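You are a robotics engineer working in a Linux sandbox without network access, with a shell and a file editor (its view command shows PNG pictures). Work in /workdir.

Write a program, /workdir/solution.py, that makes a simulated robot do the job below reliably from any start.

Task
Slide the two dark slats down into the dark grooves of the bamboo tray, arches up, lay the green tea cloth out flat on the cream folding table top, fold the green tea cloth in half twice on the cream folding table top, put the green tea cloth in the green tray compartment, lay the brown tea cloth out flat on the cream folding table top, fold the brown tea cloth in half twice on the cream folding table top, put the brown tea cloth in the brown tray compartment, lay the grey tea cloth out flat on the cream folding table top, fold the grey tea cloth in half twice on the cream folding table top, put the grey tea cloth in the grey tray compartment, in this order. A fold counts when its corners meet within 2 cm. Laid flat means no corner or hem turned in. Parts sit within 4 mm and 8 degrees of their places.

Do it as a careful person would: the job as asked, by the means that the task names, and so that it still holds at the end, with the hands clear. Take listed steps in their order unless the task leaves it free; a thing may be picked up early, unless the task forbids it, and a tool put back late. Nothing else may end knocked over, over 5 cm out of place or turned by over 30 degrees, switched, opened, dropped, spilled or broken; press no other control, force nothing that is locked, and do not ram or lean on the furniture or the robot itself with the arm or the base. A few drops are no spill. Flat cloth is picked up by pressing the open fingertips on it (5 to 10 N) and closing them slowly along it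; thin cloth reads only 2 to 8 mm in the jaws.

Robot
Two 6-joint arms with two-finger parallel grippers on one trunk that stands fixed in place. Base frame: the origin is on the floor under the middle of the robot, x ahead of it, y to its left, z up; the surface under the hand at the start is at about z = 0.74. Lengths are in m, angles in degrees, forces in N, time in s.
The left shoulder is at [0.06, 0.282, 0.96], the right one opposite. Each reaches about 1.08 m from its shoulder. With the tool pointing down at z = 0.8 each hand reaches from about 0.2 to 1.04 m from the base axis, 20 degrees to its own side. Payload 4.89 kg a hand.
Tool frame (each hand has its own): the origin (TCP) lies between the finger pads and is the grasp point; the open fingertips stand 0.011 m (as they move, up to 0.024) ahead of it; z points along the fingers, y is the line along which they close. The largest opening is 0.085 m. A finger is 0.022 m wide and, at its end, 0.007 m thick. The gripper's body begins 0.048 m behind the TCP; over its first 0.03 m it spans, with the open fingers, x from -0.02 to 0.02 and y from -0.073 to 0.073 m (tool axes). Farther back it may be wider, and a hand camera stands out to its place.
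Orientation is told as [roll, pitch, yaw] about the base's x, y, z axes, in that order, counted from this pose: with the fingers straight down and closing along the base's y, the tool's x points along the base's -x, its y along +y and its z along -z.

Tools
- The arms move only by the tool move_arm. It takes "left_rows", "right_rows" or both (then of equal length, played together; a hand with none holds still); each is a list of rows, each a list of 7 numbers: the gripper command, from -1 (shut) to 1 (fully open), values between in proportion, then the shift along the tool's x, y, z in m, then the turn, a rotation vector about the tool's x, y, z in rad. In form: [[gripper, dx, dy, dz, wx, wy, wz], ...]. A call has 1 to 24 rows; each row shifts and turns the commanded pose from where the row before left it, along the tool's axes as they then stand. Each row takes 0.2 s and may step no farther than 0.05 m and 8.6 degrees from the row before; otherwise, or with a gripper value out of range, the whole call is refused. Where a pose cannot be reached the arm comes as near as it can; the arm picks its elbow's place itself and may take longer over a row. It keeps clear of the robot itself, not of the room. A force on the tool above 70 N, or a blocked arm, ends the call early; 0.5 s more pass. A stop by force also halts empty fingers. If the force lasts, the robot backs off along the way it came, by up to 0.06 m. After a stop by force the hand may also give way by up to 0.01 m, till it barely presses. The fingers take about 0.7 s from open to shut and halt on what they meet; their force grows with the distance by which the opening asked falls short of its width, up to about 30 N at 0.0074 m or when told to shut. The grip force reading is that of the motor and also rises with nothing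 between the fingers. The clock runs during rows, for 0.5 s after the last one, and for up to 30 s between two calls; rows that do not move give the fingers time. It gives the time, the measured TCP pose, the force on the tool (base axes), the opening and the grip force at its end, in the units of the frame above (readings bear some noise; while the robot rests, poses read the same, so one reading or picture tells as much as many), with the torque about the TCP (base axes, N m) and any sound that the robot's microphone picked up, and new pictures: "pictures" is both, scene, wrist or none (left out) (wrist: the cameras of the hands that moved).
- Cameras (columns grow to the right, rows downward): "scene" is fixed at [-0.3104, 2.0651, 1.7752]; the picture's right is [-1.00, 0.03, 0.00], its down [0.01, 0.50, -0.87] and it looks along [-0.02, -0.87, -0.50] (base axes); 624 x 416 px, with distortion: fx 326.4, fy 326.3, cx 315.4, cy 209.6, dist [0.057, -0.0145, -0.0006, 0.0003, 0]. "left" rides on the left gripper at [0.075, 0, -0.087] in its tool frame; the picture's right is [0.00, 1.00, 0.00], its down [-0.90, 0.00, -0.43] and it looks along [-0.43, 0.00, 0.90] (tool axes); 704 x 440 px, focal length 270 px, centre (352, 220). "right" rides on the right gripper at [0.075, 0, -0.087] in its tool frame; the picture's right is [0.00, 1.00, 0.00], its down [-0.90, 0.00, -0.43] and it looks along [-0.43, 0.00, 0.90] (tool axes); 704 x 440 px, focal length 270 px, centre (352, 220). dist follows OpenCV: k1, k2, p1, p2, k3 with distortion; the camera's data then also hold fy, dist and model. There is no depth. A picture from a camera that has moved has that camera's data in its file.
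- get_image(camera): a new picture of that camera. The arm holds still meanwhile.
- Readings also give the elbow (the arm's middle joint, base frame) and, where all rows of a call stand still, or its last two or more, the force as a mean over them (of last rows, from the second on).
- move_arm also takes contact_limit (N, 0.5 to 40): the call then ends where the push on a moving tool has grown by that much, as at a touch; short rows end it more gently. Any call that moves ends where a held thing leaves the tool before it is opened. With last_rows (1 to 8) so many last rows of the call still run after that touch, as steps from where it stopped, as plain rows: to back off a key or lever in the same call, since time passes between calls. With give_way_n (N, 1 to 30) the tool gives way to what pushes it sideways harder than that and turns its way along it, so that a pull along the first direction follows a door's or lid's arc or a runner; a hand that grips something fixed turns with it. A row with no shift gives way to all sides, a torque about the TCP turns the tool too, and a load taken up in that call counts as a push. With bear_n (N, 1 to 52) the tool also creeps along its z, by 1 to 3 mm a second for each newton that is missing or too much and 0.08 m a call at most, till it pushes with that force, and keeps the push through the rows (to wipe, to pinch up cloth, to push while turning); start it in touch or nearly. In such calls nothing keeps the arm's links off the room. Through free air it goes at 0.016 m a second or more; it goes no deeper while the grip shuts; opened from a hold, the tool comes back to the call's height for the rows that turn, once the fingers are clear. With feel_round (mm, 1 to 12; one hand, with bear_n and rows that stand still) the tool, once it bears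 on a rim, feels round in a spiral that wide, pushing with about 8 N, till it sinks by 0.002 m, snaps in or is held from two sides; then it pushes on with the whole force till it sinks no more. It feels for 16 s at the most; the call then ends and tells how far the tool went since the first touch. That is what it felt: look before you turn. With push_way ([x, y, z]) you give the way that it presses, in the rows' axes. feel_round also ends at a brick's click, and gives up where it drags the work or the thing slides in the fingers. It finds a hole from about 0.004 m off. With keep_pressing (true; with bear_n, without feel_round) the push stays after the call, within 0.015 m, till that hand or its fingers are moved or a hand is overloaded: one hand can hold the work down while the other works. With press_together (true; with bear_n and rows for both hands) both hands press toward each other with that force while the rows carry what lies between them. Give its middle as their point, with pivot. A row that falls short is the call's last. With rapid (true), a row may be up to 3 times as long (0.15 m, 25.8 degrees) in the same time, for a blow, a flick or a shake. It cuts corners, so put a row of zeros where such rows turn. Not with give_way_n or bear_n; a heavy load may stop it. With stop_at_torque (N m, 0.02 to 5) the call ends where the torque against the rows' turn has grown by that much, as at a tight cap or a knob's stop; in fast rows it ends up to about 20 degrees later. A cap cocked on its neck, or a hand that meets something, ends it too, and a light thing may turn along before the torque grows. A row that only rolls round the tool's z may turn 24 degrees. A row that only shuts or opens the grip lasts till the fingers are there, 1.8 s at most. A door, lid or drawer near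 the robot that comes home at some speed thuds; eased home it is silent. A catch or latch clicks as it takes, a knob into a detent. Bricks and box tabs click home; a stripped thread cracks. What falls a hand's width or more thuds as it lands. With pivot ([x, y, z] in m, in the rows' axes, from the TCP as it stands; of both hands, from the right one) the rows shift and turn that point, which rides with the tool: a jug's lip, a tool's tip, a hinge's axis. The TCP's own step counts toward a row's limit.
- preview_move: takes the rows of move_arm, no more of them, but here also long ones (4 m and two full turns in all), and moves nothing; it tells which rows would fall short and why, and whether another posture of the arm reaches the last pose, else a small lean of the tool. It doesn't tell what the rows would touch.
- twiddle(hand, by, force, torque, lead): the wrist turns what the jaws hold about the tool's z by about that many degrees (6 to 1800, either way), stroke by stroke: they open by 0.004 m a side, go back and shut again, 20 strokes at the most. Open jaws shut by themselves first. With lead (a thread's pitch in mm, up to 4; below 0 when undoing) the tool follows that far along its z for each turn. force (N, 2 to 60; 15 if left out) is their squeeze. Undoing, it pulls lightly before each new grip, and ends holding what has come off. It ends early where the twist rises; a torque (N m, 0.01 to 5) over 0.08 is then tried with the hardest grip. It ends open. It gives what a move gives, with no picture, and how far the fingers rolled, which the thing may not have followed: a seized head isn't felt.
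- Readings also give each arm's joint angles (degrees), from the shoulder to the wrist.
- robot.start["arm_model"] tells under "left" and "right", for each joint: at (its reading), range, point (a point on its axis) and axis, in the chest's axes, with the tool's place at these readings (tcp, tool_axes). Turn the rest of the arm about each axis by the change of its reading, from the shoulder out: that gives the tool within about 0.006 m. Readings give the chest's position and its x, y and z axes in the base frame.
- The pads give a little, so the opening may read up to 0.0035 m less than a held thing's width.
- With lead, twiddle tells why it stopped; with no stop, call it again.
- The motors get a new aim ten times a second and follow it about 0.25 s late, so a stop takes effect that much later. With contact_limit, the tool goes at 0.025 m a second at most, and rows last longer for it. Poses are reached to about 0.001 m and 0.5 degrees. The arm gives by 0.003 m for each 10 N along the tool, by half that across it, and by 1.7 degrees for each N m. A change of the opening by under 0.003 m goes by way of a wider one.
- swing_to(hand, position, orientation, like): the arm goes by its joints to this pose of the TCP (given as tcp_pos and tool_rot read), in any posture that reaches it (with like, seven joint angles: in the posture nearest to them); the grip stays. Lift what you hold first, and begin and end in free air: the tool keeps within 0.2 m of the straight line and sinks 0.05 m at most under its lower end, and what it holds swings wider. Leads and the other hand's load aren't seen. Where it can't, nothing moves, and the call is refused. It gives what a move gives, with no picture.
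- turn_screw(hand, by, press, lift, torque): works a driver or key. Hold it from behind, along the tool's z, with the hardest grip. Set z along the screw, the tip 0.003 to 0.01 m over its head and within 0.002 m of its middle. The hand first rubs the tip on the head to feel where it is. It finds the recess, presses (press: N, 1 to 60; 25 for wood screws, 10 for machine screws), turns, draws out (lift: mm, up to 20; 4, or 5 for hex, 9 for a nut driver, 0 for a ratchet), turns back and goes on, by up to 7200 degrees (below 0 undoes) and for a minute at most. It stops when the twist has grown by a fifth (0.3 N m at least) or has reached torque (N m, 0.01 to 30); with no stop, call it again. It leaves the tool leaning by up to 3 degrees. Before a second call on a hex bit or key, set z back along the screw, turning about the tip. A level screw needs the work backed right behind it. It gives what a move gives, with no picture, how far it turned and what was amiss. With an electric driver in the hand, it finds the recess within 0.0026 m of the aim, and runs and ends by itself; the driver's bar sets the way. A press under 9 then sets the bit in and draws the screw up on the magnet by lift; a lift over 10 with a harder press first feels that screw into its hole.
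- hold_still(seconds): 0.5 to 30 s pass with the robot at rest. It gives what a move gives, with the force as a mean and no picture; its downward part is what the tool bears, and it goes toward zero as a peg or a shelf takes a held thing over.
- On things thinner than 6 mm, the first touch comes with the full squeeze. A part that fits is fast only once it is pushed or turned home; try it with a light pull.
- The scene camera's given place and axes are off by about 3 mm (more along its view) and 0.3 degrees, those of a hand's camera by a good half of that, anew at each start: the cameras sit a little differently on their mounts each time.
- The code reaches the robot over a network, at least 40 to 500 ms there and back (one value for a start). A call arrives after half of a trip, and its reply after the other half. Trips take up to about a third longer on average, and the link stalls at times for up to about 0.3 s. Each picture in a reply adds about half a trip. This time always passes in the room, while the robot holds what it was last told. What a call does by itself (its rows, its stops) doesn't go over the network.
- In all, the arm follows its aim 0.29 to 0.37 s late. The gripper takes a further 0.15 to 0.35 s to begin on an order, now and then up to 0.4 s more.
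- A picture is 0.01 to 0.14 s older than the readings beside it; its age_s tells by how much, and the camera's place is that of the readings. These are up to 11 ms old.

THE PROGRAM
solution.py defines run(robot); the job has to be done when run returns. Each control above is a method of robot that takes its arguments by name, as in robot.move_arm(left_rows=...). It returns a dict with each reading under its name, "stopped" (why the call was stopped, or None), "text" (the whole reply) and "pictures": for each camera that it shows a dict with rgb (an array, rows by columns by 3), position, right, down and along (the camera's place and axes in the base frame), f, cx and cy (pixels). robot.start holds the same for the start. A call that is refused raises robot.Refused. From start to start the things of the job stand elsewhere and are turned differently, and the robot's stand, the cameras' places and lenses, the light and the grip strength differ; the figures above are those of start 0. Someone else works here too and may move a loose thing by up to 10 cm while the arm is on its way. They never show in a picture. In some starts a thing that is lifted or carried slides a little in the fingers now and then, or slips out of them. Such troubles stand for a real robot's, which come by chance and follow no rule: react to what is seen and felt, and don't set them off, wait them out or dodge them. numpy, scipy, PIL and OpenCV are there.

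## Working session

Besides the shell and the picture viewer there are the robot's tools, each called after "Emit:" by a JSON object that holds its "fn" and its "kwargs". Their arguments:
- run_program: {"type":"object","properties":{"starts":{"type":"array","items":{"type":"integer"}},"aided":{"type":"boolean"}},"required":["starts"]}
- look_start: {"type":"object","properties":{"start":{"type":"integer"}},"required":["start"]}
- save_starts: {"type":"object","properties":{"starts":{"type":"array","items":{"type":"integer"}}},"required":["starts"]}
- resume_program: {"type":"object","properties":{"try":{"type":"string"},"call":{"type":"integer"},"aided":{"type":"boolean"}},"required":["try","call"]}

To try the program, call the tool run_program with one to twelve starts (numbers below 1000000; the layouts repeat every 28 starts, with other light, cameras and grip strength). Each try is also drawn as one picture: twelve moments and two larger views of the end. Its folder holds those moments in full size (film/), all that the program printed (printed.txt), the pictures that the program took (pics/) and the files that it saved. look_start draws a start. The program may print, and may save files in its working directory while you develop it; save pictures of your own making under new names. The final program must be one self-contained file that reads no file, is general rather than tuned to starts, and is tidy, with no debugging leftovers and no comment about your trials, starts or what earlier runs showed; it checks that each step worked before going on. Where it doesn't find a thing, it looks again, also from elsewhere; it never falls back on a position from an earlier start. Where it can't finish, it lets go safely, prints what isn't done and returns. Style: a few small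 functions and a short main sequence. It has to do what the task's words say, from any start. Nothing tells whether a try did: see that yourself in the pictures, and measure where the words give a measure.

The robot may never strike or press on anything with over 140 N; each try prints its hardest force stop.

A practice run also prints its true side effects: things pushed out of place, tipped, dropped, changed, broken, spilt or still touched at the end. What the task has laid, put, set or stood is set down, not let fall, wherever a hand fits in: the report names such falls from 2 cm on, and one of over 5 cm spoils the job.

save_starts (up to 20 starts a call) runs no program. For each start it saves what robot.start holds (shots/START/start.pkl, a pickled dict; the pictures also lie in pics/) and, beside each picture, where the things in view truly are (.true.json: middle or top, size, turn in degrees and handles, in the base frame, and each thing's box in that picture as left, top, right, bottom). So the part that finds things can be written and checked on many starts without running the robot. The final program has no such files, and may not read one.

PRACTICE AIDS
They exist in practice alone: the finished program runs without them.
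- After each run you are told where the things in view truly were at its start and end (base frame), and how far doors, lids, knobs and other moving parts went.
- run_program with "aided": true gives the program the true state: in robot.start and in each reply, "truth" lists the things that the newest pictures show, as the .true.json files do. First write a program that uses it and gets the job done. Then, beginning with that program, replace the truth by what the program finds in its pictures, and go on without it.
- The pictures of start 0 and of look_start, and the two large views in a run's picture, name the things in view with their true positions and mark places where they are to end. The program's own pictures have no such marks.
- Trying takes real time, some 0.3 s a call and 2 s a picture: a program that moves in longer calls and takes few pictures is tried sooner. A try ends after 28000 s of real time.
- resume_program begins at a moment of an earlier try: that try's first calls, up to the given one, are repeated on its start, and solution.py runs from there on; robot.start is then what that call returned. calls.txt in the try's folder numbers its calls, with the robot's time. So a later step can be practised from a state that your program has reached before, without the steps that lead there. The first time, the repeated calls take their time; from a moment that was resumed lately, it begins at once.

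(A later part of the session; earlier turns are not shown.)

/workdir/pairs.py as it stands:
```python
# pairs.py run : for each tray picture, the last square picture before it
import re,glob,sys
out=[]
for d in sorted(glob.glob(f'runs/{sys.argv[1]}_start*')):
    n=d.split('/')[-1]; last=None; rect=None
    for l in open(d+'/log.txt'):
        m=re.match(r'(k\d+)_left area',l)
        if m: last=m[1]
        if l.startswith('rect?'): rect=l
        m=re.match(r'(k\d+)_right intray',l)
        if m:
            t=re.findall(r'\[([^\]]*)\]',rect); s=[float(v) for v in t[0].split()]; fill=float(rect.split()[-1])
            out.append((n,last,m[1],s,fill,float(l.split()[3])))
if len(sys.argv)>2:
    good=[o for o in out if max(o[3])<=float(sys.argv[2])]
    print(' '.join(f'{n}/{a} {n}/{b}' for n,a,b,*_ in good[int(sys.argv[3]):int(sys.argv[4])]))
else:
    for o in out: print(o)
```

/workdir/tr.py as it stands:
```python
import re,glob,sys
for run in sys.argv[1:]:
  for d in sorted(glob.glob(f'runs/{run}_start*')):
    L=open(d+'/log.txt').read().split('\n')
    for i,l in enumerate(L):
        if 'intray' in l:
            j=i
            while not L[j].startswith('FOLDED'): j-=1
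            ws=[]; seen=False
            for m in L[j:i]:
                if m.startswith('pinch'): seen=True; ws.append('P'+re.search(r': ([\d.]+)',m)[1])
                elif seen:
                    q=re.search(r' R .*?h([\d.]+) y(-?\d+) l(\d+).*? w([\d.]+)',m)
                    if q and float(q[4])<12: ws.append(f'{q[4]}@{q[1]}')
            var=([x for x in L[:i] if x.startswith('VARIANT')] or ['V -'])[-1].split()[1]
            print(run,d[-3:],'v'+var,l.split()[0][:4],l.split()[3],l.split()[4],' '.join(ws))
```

View /workdir/v/a.jpg

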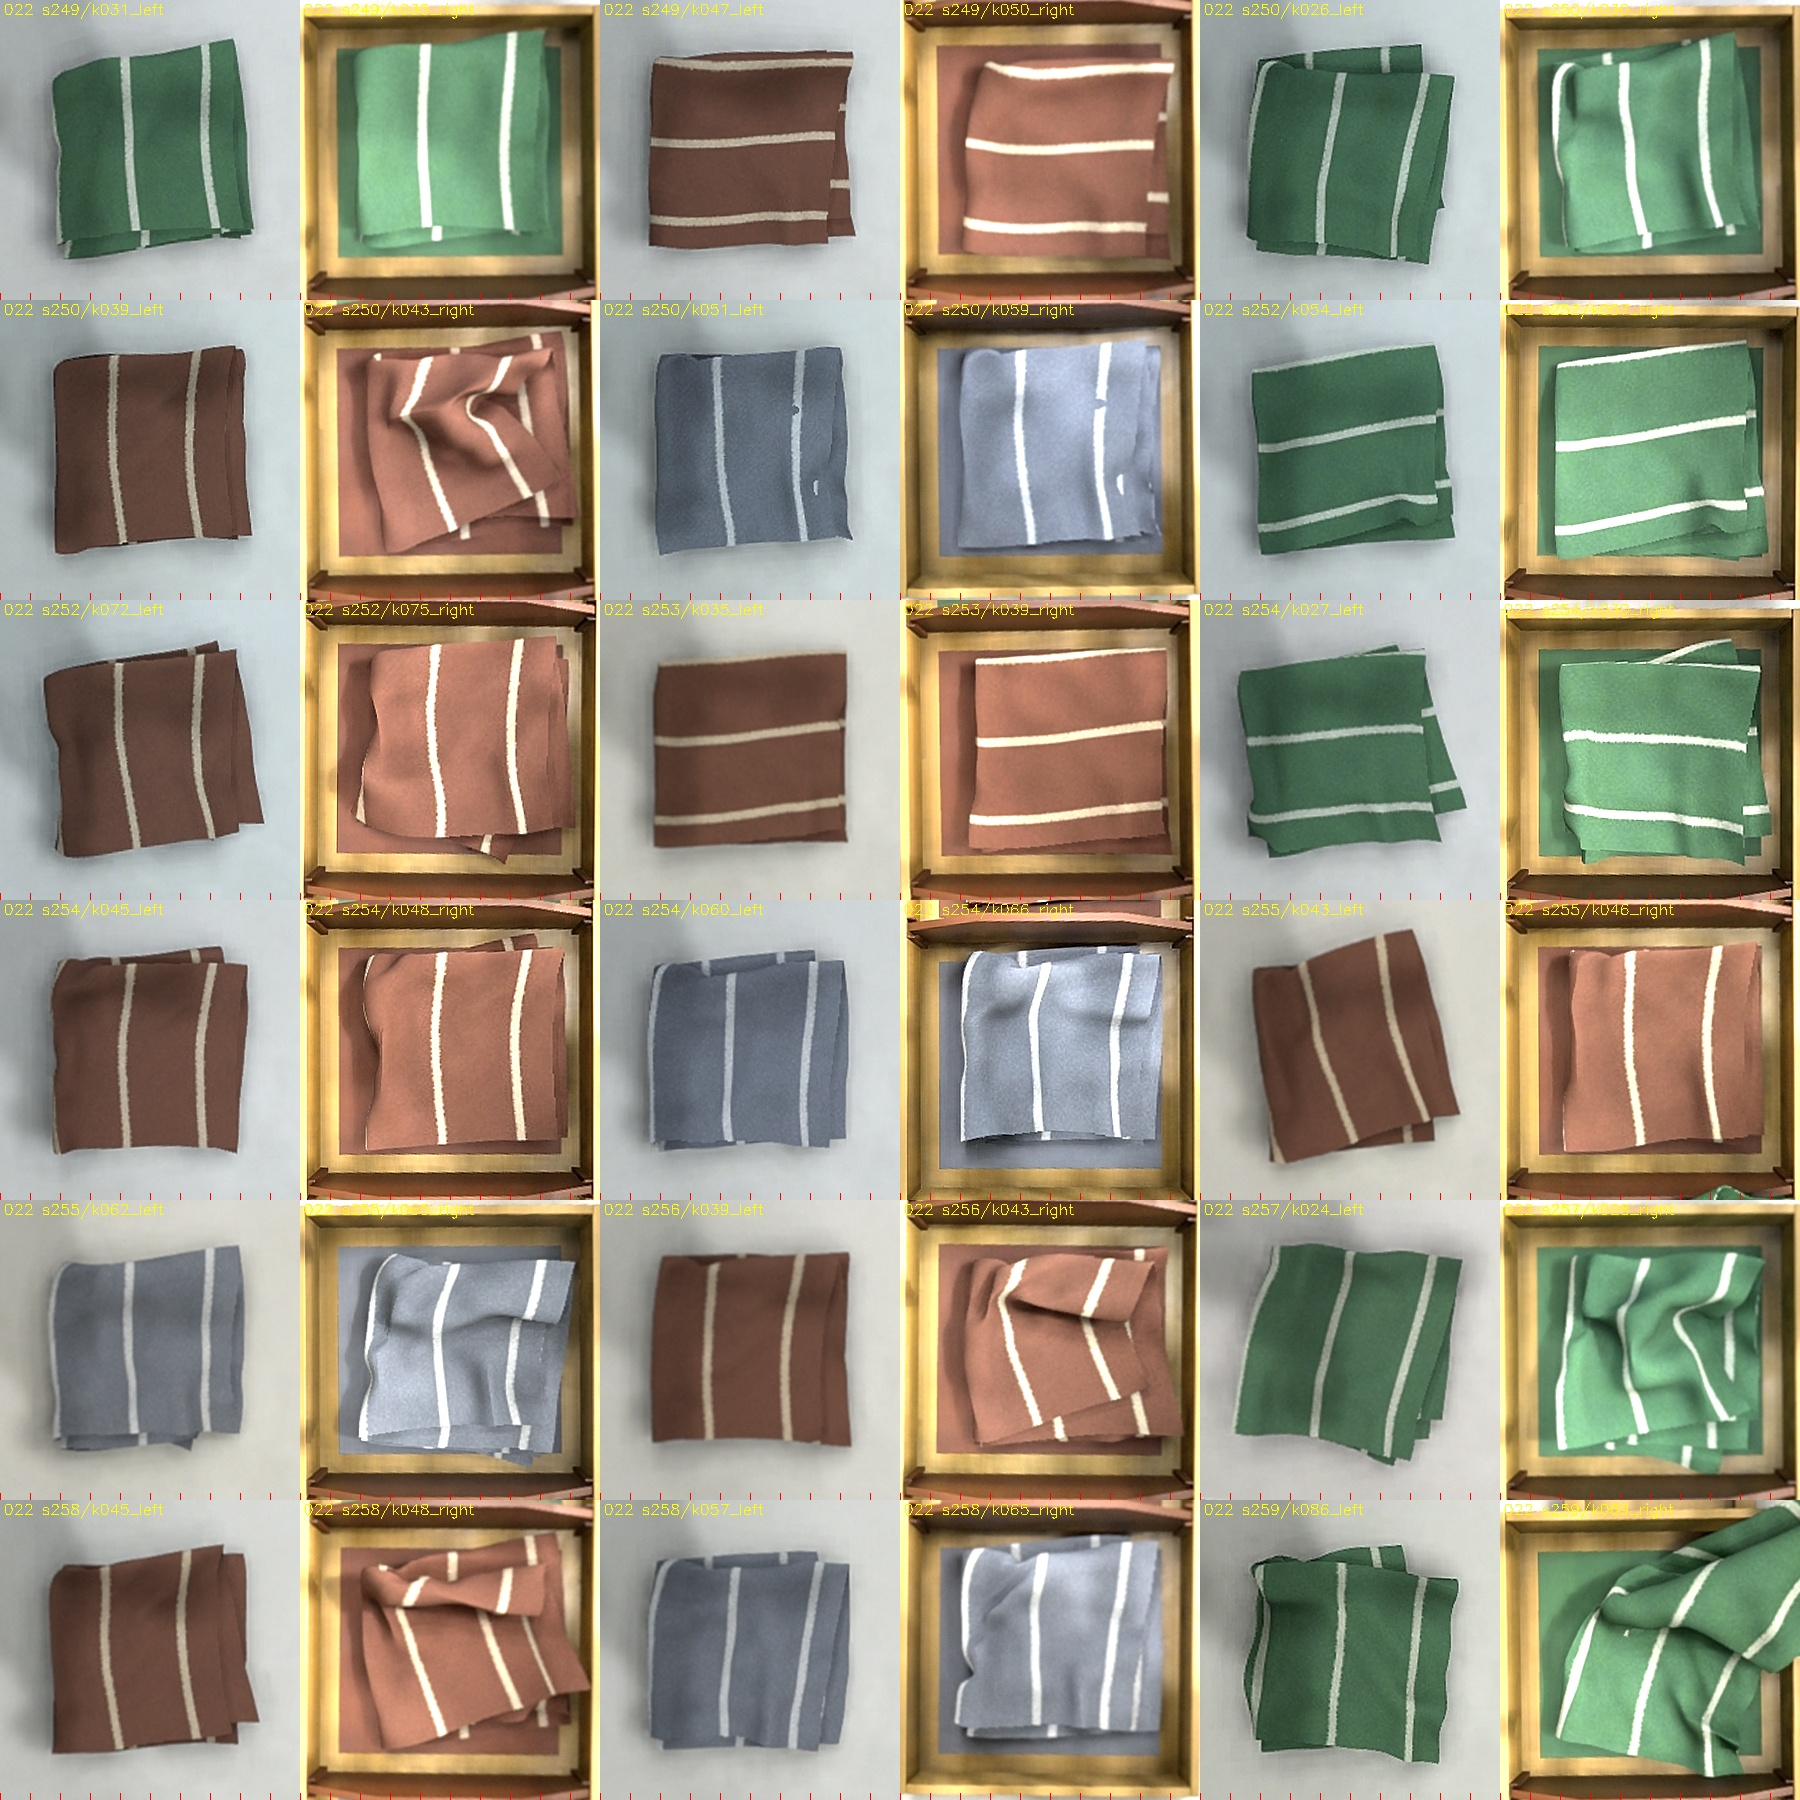

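```bash
cd /workdir; python3 tr.py 019 020 021 | cut -c1-90; rm -f v/a.jpg; python3 zoom.py v/a.jpg 10 0.1 180 $(python3 pairs.py 019 165 0 30) $(python3 pairs.py 020 165 0 30) $(python3 pairs.py 021 165 0 30)
```

```text
019 213 v- k028 0.92 0 P3.1 3.1@0.174 3.1@0.151 3.1@0.019
019 213 v- k040 0.873 0 P3.0 3.0@0.176 3.0@0.152 3.0@0.017
019 213 v- k059 0.796 0 P3.0 3.0@0.173 3.0@0.150 3.0@0.015
019 214 v- k032 0.851 0 P7.4 7.4@0.175 6.9@0.150 7.4@0.015
019 214 v- k049 0.878 0 P2.6 2.6@0.175 2.6@0.151 2.6@0.017
019 215 v- k028 0.896 0 P2.9 2.9@0.174 2.9@0.151 2.9@0.018
019 215 v- k041 0.83 0 P3.3 3.3@0.174 3.3@0.150 3.3@0.015
019 216 v- k029 0.891 0 P3.7 3.7@0.173 3.7@0.151 3.7@0.016
019 216 v- k049 0.821 0 P3.7 3.7@0.173 3.7@0.149 3.7@0.016
019 217 v- k033 0.354 3294 P8.2 8.2@0.174 8.2@0.149 8.2@0.014
019 218 v- k050 0.918 0 P3.2 3.2@0.173 3.2@0.151 3.2@0.016
019 219 v- k059 0.895 0 P4.1 4.1@0.173 4.1@0.152 4.1@0.017
019 220 v- k032 0.86 0 P3.3 3.3@0.175 3.3@0.150 3.3@0.018
019 220 v- k043 0.858 0 P3.1 3.1@0.174 3.1@0.148 3.1@0.017
019 221 v- k047 0.882 0 P3.5 3.5@0.175 3.5@0.151 3.5@0.016
019 223 v- k037 0.887 0 P3.6 3.6@0.172 3.6@0.150 3.6@0.017
019 223 v- k050 0.841 0 P3.2 3.2@0.175 3.2@0.147 3.2@0.017
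019 224 v- k033 0.882 0 P7.6 7.6@0.173 7.6@0.147 7.6@0.015
020 225 v0 k054 0.841 0 P2.9 2.9@0.174 2.9@0.151 2.9@0.016
020 227 v2 k035 0.516 0 P7.6 7.6@0.173 7.6@0.152 7.6@0.020
020 229 v1 k020 0.828 0 P2.4 2.4@0.009 5.2@0.002 3.3@0.024 P3.3 3.3@0.174 3.3@0.149 3.3@0.
020 230 v2 k033 0.814 0 P3.2 3.2@0.174 3.2@0.150 3.7@0.016
020 230 v0 k046 0.878 0 P2.9 2.9@0.179 2.9@0.149 2.9@0.018
020 232 v1 k018 0.591 127 P2.8 2.8@0.174 2.8@0.149 2.8@0.016
020 232 v1 k039 0.868 0 P4.2 4.2@0.176 4.2@0.151 4.2@0.016
020 233 v2 k019 0.861 0 P3.8 3.8@0.173 3.8@0.149 3.8@0.016
020 233 v0 k052 0.844 0 P3.6 3.6@0.174 3.6@0.150 3.6@0.017
020 234 v0 k016 0.84 0 P7.5 7.5@0.174 7.5@0.151 7.5@0.015
020 234 v1 k033 0.859 0 P2.9 2.9@0.176 2.9@0.153 2.9@0.018
020 235 v1 k022 0.479 2557 P8.2 8.2@0.172 8.2@0.151 8.2@0.016
020 236 v2 k019 0.831 0 P3.6 3.6@0.174 3.6@0.149 3.6@0.016
020 236 v0 k038 0.868 0 P8.5 8.5@0.175 8.5@0.150 8.5@0.014
021 238 v1 k026 0.482 1446 P4.5 4.5@0.174 4.5@0.150 4.5@0.018
021 238 v2 k048 0.743 1571 P7.8 7.8@0.175 7.4@0.149 7.4@0.016
021 239 v2 k024 0.268 3817 P9.3 9.3@0.174 9.3@0.150 9.3@0.017
021 239 v0 k041 0.293 3165 P8.5 8.5@0.173 8.1@0.151 8.1@0.017
021 240 v0 k034 0.774 0 P2.5 2.5@0.176 2.5@0.152 2.5@0.018
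021 240 v1 k056 0.843 0 P3.2 3.2@0.175 3.2@0.149 3.2@0.017
021 241 v1 k028 0.863 0 P6.1 6.1@0.173 3.0@0.151 3.0@0.018
021 241 v2 k047 0.844 0 P10.4 10.4@0.174 3.6@0.150 3.6@0.019
021 241 v0 k067 0.904 0 P3.8 3.8@0.173 3.8@0.149 3.8@0.018
021 243 v0 k021 0.835 0 P3.2 3.2@0.171 2.8@0.149 2.8@0.018
021 243 v1 k043 0.86 0 P8.1 8.1@0.175 7.6@0.149 7.1@0.014
021 243 v2 k064 0.827 0 P3.3 3.3@0.174 3.3@0.151 3.3@0.018
021 244 v1 k027 0.852 0 P3.1 3.1@0.175 3.1@0.152 3.1@0.018
021 244 v2 k045 0.611 0 P6.8 6.8@0.176 6.5@0.149 6.5@0.016
021 244 v0 k071 0.476 1807 P1.8 1.8@0.010 2.6@0.003 2.6@0.025 P2.6 2.6@0.175 2.6@0.149 2.6
021 245 v2 k027 0.429 565 P8.4 8.4@0.174 3.2@0.150 3.2@0.019
021 245 v0 k043 0.501 2293 P6.2 6.2@0.174 2.4@0.150 2.4@0.016
021 246 v0 k022 0.694 0 P2.5 2.5@0.175 2.5@0.149 2.5@0.015
021 246 v1 k046 0.91 0 P3.5 3.5@0.175 3.5@0.148 3.5@0.016
021 247 v1 k030 0.718 1100 P5.0 4.4@0.178 4.4@0.150 4.7@0.017
021 247 v2 k048 0.847 0 P3.1 3.1@0.175 3.1@0.150 3.1@0.016
021 248 v2 k023 0.893 0 P7.8 7.8@0.174 7.4@0.150 3.6@0.017
021 248 v0 k037 0.895 3297 P3.8 3.8@0.173 3.5@0.152 3.5@0.018
021 248 v1 k060 0.701 0 P4.0 4.0@0.174 3.7@0.151 3.7@0.018
```

View /workdir/v/a.jpg

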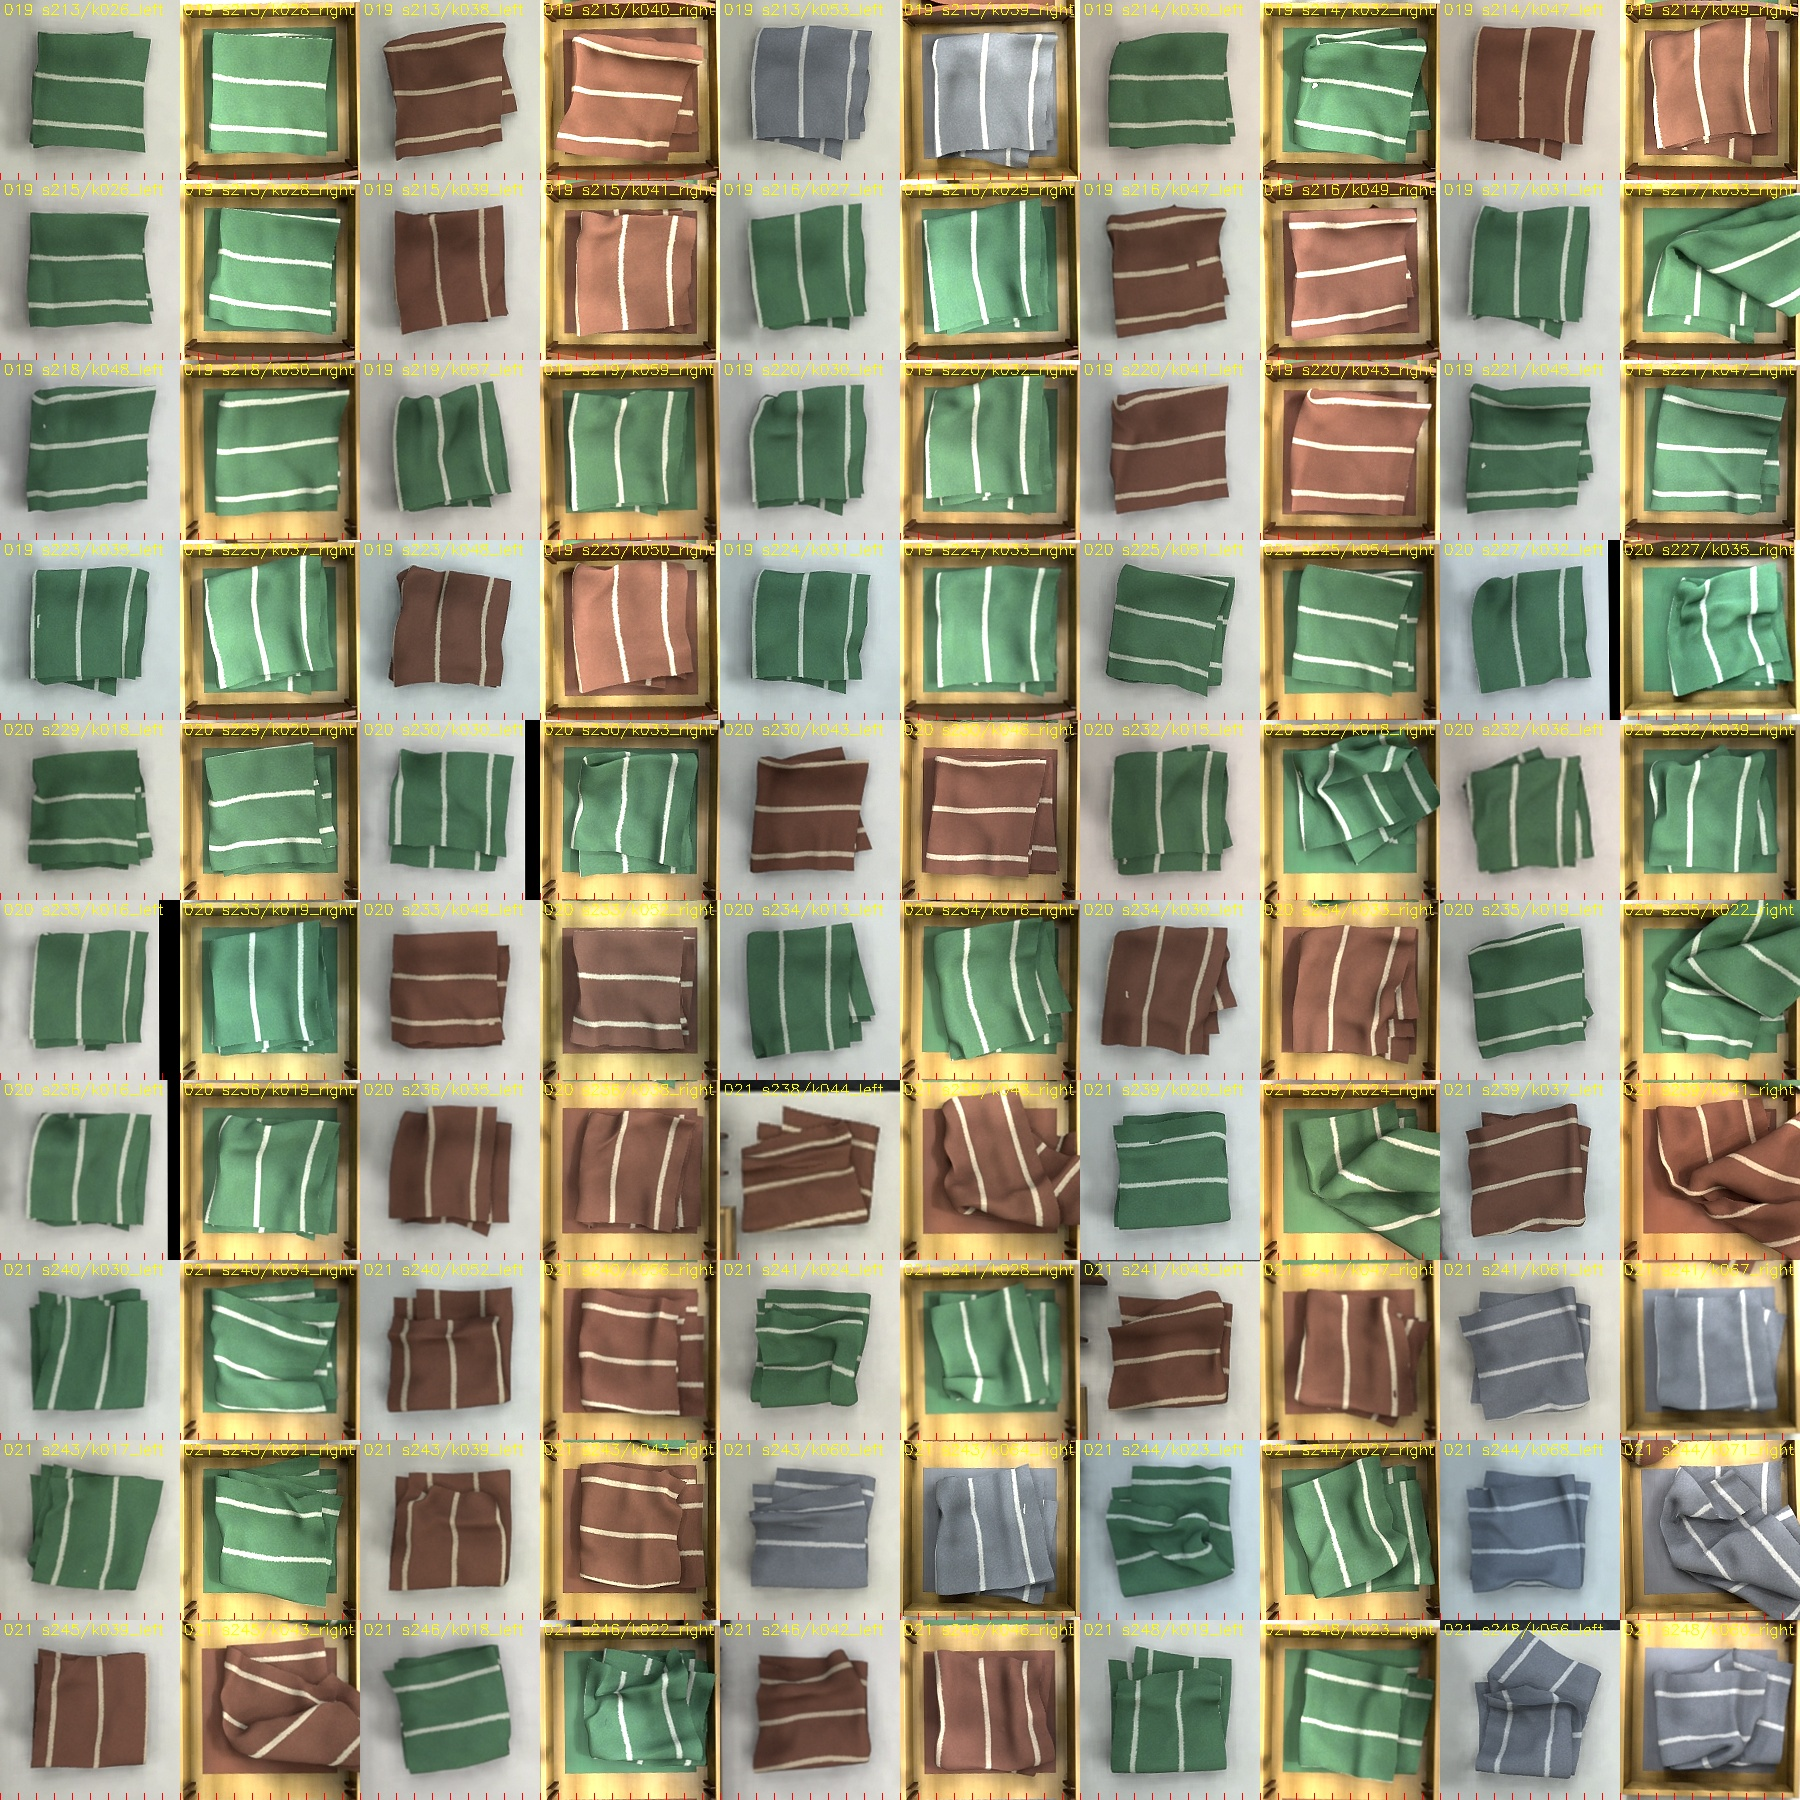

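```bash
cd /workdir; python3 summ2.py 022 | cut -c1-330; cat sub.py; cat build.sh; cat crop.py; cat faketest.py | head -80
```

```text
== 249 SEATED 156.3 SEATED 297.4 
   VARIANT 0 0.035 [2] FLAT@448 clsT k030 262x131 0.894 w3.6,3.1 k031 132x131 0.92 TT; w3.7 tray 0.889 PLACED 543.7 
   VARIANT 1 0.027 [2] FLAT@677 clsT k042 257x128 0.896 w4.7,7.2 k043 134x131 0.924 TT; w1.9 k047 136x130 0.931 w3.2 tray 0.805 PLACED 804.4 
   VARIANT 0 0.035 [3] FLAT@984 clsF k059 256x127 0.912 w8.8,3.4 k060 134x149 0.855 TT; w3.7 tray 0.854 PLACED 1084.7 [0]
== 250 SEATED 41.3 SEATED 92.3 
   VARIANT 1 0.035 [4] FLAT@319 clsF k025 254x129 0.934 w2.9,4.2 k026 132x145 0.893 TT; w2.8 tray 0.813 PLACED 405.3 
   VARIANT 0 0.027 [2] FLAT@536 clsT k038 255x130 0.928 w3.5,4.8 k039 131x133 0.912 TT; w4.6 tray 0.581 PLACED 624.5 
   VARIANT 1 0.035 [2] FLAT@739 clsF k050 257x134 0.918 w3.2,2.6 k051 131x133 0.935 TT; w3.1 tray 0.88 PLACED 838.4 [0]
== 251 SEATED 43.7 SEATED 82.6 
   VARIANT 0 0.027 [4] FLAT@309 clsT k025 257x125 0.93 w9.5,8.4 k026 153x135 0.842 TT; w2.1 k030 155x135 0.842 w0.1 k033 157x135 0.825 w0.0 k036 158x136 0.82 [10] FLAT@824 clsT k054 251x123 0.937 w9.6,2.7 k055 154x147 0.789 TT; w0.0 k059 152x148 0.794 w8.6 k062 153x147 0.801 w2.9 tray 0.858 PLACED 976.2 
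   VARIANT 1 0.035 
   VARIANT 0 0.027 [0]
== 252 SEATED 49.0 SEATED 97.3 
   VARIANT 1 0.027 [2] FLAT@257 clsF k023 250x129 0.91 w9.0,2.2 k024 167x144 0.747 TT; w2.1 k028 167x144 0.745 w2.2 k031 166x143 0.741 w2.2 k034 166x143 0.746 [7] FLAT@710 clsT k049 255x125 0.892 w5.5,2.6 k050 127x131 0.928 TT; w2.4 k054 131x129 0.93 w3.0 tray 0.904 PLACED 845.4 
   VARIANT 0 0.035 [3] FLAT@1034 clsF k067 250x126 0.918 w8.4,3.1 k068 139x128 0.938 TT; w2.7 k072 136x128 0.939 w3.2 tray 0.845 PLACED 1166.8 
   VARIANT 1 0.027 [0]
== 253 SEATED 45.1 SEATED 82.5 
   VARIANT 0 0.035 [2] FLAT@231 clsF k021 250x130 0.899 w8.7,2.9 k022 153x133 0.863 TT; w3.6 tray 0.84 PLACED 326.8 
   VARIANT 1 0.027 [2] FLAT@469 clsT k034 251x125 0.912 w4.5,5.7 k035 127x129 0.944 TT; w3.4 tray 0.891 PLACED 563.9 
   VARIANT 0 0.035 [3] FLAT@746 clsT k048 251x128 0.928 w8.2,8.0 k049 175x171 0.668 TT; w2.2 k053 143x206 0.668 w2.7 k054 142x208 0.678 w7.8 k055 144x208 0.668 [5] FLAT@1074 clsF k064 249x127 0.93 w2.4,2.4 k065 155x129 0.838 TT; w2.9 tray 0.65 PLACED 1174.3 [0]
== 254 SEATED 42.2 SEATED 79.4 
   VARIANT 1 0.035 [2] FLAT@215 clsT k022 253x127 0.921 w8.3,2.7 k023 143x129 0.893 TT; w7.2 k027 145x132 0.844 w2.8 tray 0.764 PLACED 328.8 
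   VARIANT 0 0.027 [2] FLAT@446 clsT k037 253x131 0.913 w4.3,2.7 k038 134x136 0.917 TT; w2.6 k042 132x135 0.919 w2.6 k045 130x135 0.909 w3.9 tray 0.86 PLACED 592.4 
   VARIANT 1 0.035 [3] FLAT@756 clsF k059 252x128 0.935 w5.3,4.1 k060 132x131 0.928 TT; w2.8 tray 0.822 PLACED 844.1 [0]
== 255 SEATED 39.9 SEATED 73.5 
   VARIANT 0 0.027 [2] FLAT@205 clsF k022 254x130 0.904 w8.1,2.3 k023 145x209 0.658 TT; w6.7 k025 138x210 0.695 w2.6 k026 139x213 0.684 w2.8 tray 0.784 PLACED 314.4 
   VARIANT 1 0.035 [3] FLAT@484 clsF k038 251x129 0.919 w4.2,3.4 k039 126x139 0.906 TT; w2.6 k043 124x140 0.904 w3.6 tray 0.893 PLACED 596.2 
   VARIANT 0 0.027 [3] FLAT@768 clsF k057 255x128 0.935 w4.2,3.8 k058 127x133 0.895 TT; w2.2 k062 129x134 0.896 w3.6 tray 0.818 PLACED 881.7 [0]
== 256 SEATED 46.4 SEATED 90.1 
   VARIANT 1 0.027 [2] FLAT@239 clsT k021 255x128 0.914 w7.9,2.9 k022 140x151 0.8 TT; w1.9 k026 145x151 0.788 w2.8 tray 0.858 PLACED 372.6 
   VARIANT 0 0.035 [2] FLAT@527 clsT k038 260x129 0.924 w4.5,4.2 k039 132x128 0.935 TT; w4.0 tray 0.627 PLACED 622.4 
   VARIANT 1 0.027 [3] FLAT@805 clsF k053 255x129 0.935 w8.5,3.2 k054 155x159 0.729 TT; w2.7 k058 157x151 0.719 w4.4 tray 0.823 PLACED 940.7 [0]
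== 257 SEATED 49.2 SEATED 92.9 
   VARIANT 0 0.035 [3] FLAT@270 clsF k023 256x134 0.904 w3.6,3.6 k024 135x142 0.875 TT; w3.1 tray 0.651 PLACED 358.8 
   VARIANT 1 0.027 [2] FLAT@494 clsT k036 260x136 0.912 w2.4,5.9 k037 171x172 0.719 TF; END Cap() [17]
== 258 SEATED 40.2 SEATED 84.8 
   VARIANT 1 0.035 [2] FLAT@202 clsF k021 253x132 0.898 w8.9,2.5 k022 162x150 0.761 TT; w8.7 k026 163x149 0.759 w2.1 k029 160x155 0.743 w3.5 tray 0.688 PLACED 355.6 
   VARIANT 0 0.027 [2] FLAT@491 clsT k040 256x129 0.925 w4.1,3.4 k041 135x132 0.905 TT; w1.9 k045 137x131 0.903 w3.6 tray 0.668 PLACED 614.1 
   VARIANT 1 0.035 [2] FLAT@749 clsF k056 253x129 0.929 w4.6,3.4 k057 132x132 0.932 TT; w3.0 tray 0.818 PLACED 848.9 [0]
== 259 SEATED 154.1 SEATED 271.6 
   VARIANT 0 0.027 [2] FLAT@422 clsT k035 260x129 0.923 w8.9,2.5 k036 155x139 0.818 TT; w2.2 k040 154x140 0.812 w2.1 k043 156x140 0.787 w2.3 k046 161x135 0.79 STUCK STUCK STUCK [18] FLAT@1320 clsT k081 253x129 0.924 w7.8,3.7 k082 138x144 0.827 TT; w2.3 k086 138x142 0.843 w4.6 tray 0.693 PLACED 1448.0 
   VARIANT 1 0.035 
   VARIANT 0 0.027 [0]
== 260 SEATED 43.9 SEATED 83.8 
   VARIANT 1 0.027 [3] FLAT@253 clsF k023 254x129 0.918 w4.0,1.9 k024 134x142 0.838 TT; w2.8 tray 0.722 PLACED 332.7 
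   VARIANT 0 0.035 [3] FLAT@490 clsF k037 253x128 0.924 w4.0,3.8 k038 129x132 0.925 TT; w3.0 tray 0.765 PLACED 571.9 
   VARIANT 1 0.027 STUCK STUCK STUCK END Cap() [12]
def sub(f,a,b,n=1):
    f='/workdir/dev/'+f.split('/')[-1]; s=open(f).read(); assert s.count(a)>=1,(f,a); open(f,'w').write(s.replace(a,b) if n==0 else s.replace(a,b,n))
def between(f,a,b,new):
    f='/workdir/dev/'+f.split('/')[-1]; s=open(f).read(); i=s.index(a); j=s.index(b,i) if b else len(s); open(f,'w').write(s[:i]+new+s[j:])
#!/bin/bash
# build.sh tail.py : debug build
cat dev/p[0-9]*.py dev/dbg.py "$@" > solution.py && python3 -m py_compile solution.py
import sys,glob,pickle,numpy as np,cv2,os
if os.path.exists('/workdir/v/a.jpg'): os.remove('/workdir/v/a.jpg')
cols=int(sys.argv[1]); x0,y0,x1,y1=map(int,sys.argv[2].split(',')); s=float(sys.argv[3]); ims=[]
for a in sys.argv[4:]:
  for f in sorted(glob.glob(f'/workdir/runs/{a}*.pkl')):
    im=pickle.load(open(f,'rb'))['pic']['rgb'][y0:y1,x0:x1][::-1,::-1].astype(float); im=255*np.clip(im*0.9/np.percentile(im,97),0,1)**0.75
    im=cv2.resize(im[...,::-1].astype(np.uint8),None,fx=s,fy=s,interpolation=cv2.INTER_CUBIC); cv2.putText(im,f[14:-4].replace('_start',' s'),(3,14),0,0.5,(0,255,255),1); ims.append(im)
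while len(ims)%cols: ims.append(ims[0]*0)
cv2.imwrite('/workdir/v/a.jpg',np.vstack([np.hstack(ims[i:i+cols]) for i in range(0,len(ims),cols)]))
import sys; sys.path.insert(0,'/workdir')
import fake, solution as S, numpy as np, cv2, os, re
st=int(sys.argv[1])
R=fake.Fake(st); T=R.start['truth']
tr=[t for t in T if 'tray' in t['name']]
bk=[t for t in T if t['name']=='brown tea cloth'][0]
ty=[t for t in T if t['name'].endswith('tray')][0]
tray=S.Box(ty.get('centre',ty.get('top')),45,S.TRAY)
W={'basket':S.Box(bk.get('centre',bk.get('top')),45,S.BASKET),'cloth':None,'sc':None,'n':0,'in':[]}
h=.1225
SH={'kite':[(-.045,-.21),(-.1,-.11),(.045,.12),(.07,-.16)],'tri':[(-h,-h),(-h,h),(h,-h)],'near':[(-h,-h),(-h,h),(.07,h),(h,.07),(h,-h)],'flat':[(-h,-h),(-h,h),(h,h),(h,-h)],
    'half':[(-h+.01,-.02),(-h+.01,.105),(h+.01,.105),(h+.01,-.02)],'quarter':[(-.04,-.02),(-.04,.1),(0.08,.1),(0.08,-.02)]}
COL={'green':(42,62,48),'brown':(72,49,41),'grey':(74,78,87)}
front=W['basket'].place(0,0.28)
def pic(p):
    im=np.full((440,704,3),50,np.uint8)
    q=lambda B,pts,z:[S.project(p,np.array([[*B.place(*x),z] for x in pts])).astype(np.int32)]
    rect=lambda a,b,u=0,v=0:[(u-a,v-b),(u-a,v+b),(u+a,v+b),(u+a,v-b)]
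    F=S.Box(front,45,(1,1))
    for u in np.arange(-.6,.6,.05):
        for v in np.arange(-.665,0,.05):
            if (np.array([*F.place(u,v),.74])-p['position'])@p['along']>0.1: cv2.fillPoly(im,q(F,rect(.026,.025,u,v),.74),(160,160,160))
    if (np.array([*tray.centre,.74])-p['position'])@p['along']>0.15:
        cv2.fillPoly(im,q(tray,rect(.091,.251),.747),(170,140,87))
        for v,c in((.165,'green'),(0,'brown'),(-.165,'grey')):
            cv2.fillPoly(im,q(tray,rect(.0725,.0675,0,v),.747),COL[c])
            if c in W['in']:
                for k in(-.04,.012): cv2.fillPoly(im,q(tray,rect(.06,.002,0,v+k),.747),(150,150,150))
    B=W['basket']; cv2.fillPoly(im,q(B,rect(.0775,.26),.775),(62,85,112))
    for v,c in((.17,'green'),(0,'brown'),(-.17,'grey')):
        if c not in W['in'] and not (W['cloth'] and W['sc'].colour==c): cv2.fillPoly(im,q(B,rect(.06,.06,0,v),.76),COL[c])
    if W['cloth']:
        B=W['sc'].spot; m=cv2.fillPoly(np.zeros((440,704),np.uint8),q(B,SH[W['cloth']],.742),1); c=np.zeros_like(im); c[:]=COL[W['sc'].colour]
        for v in np.linspace(-.104,.104,5): cv2.fillPoly(c,q(B,rect(.125,.002,0,v),.742),(150,150,150))
        im[m>0]=c[m>0]
    return im
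R.pic=pic
def after(name,f):
    g=getattr(S,name)
    def w(*a,**k):
        r=g(*a,**k); W['sc']=a[1] if hasattr(a[1],'spot') else W['sc']; f(*a); return r
    setattr(S,name,w)
g0=S.find_basket
def fb(A,sc,xy):
    if sc.basket: W['basket']=sc.basket
    return g0(A,sc,xy)
S.find_basket=fb
after('fetch',lambda *a:W.update(cloth='kite'))
after('lift_by_one',lambda *a:W.update(cloth='kite'))
after('lift_by_two',lambda *a:W.update(cloth={'kite':'tri','tri':'near','near':'flat','flat':'flat'}[W['cloth']]))
after('lay_doubled',lambda *a:W.update(cloth={'flat':'half','half':'quarter'}[W['cloth']]))
after('put_in_tray',lambda *a:(W.update(cloth=None),W['in'].append(a[1].colour)))
S.seat_slats=lambda *a:None
w0=R.move_arm
def mv(**k):
    r=w0(**k)
    if W['cloth'] in ('quarter','half') and r['right_width']<0.003: r['right_width']=0.003
    return r
R.move_arm=mv
if len(sys.argv)>2:
    ic=S.is_caught; S.is_caught=lambda *a: ic(*a) or True
    ff=S.fold_first
    def f1(A,sc,c): S.free_fingers(A,sc); return ff(A,sc,c)
    S.fold_first=f1
S.run(R)
```

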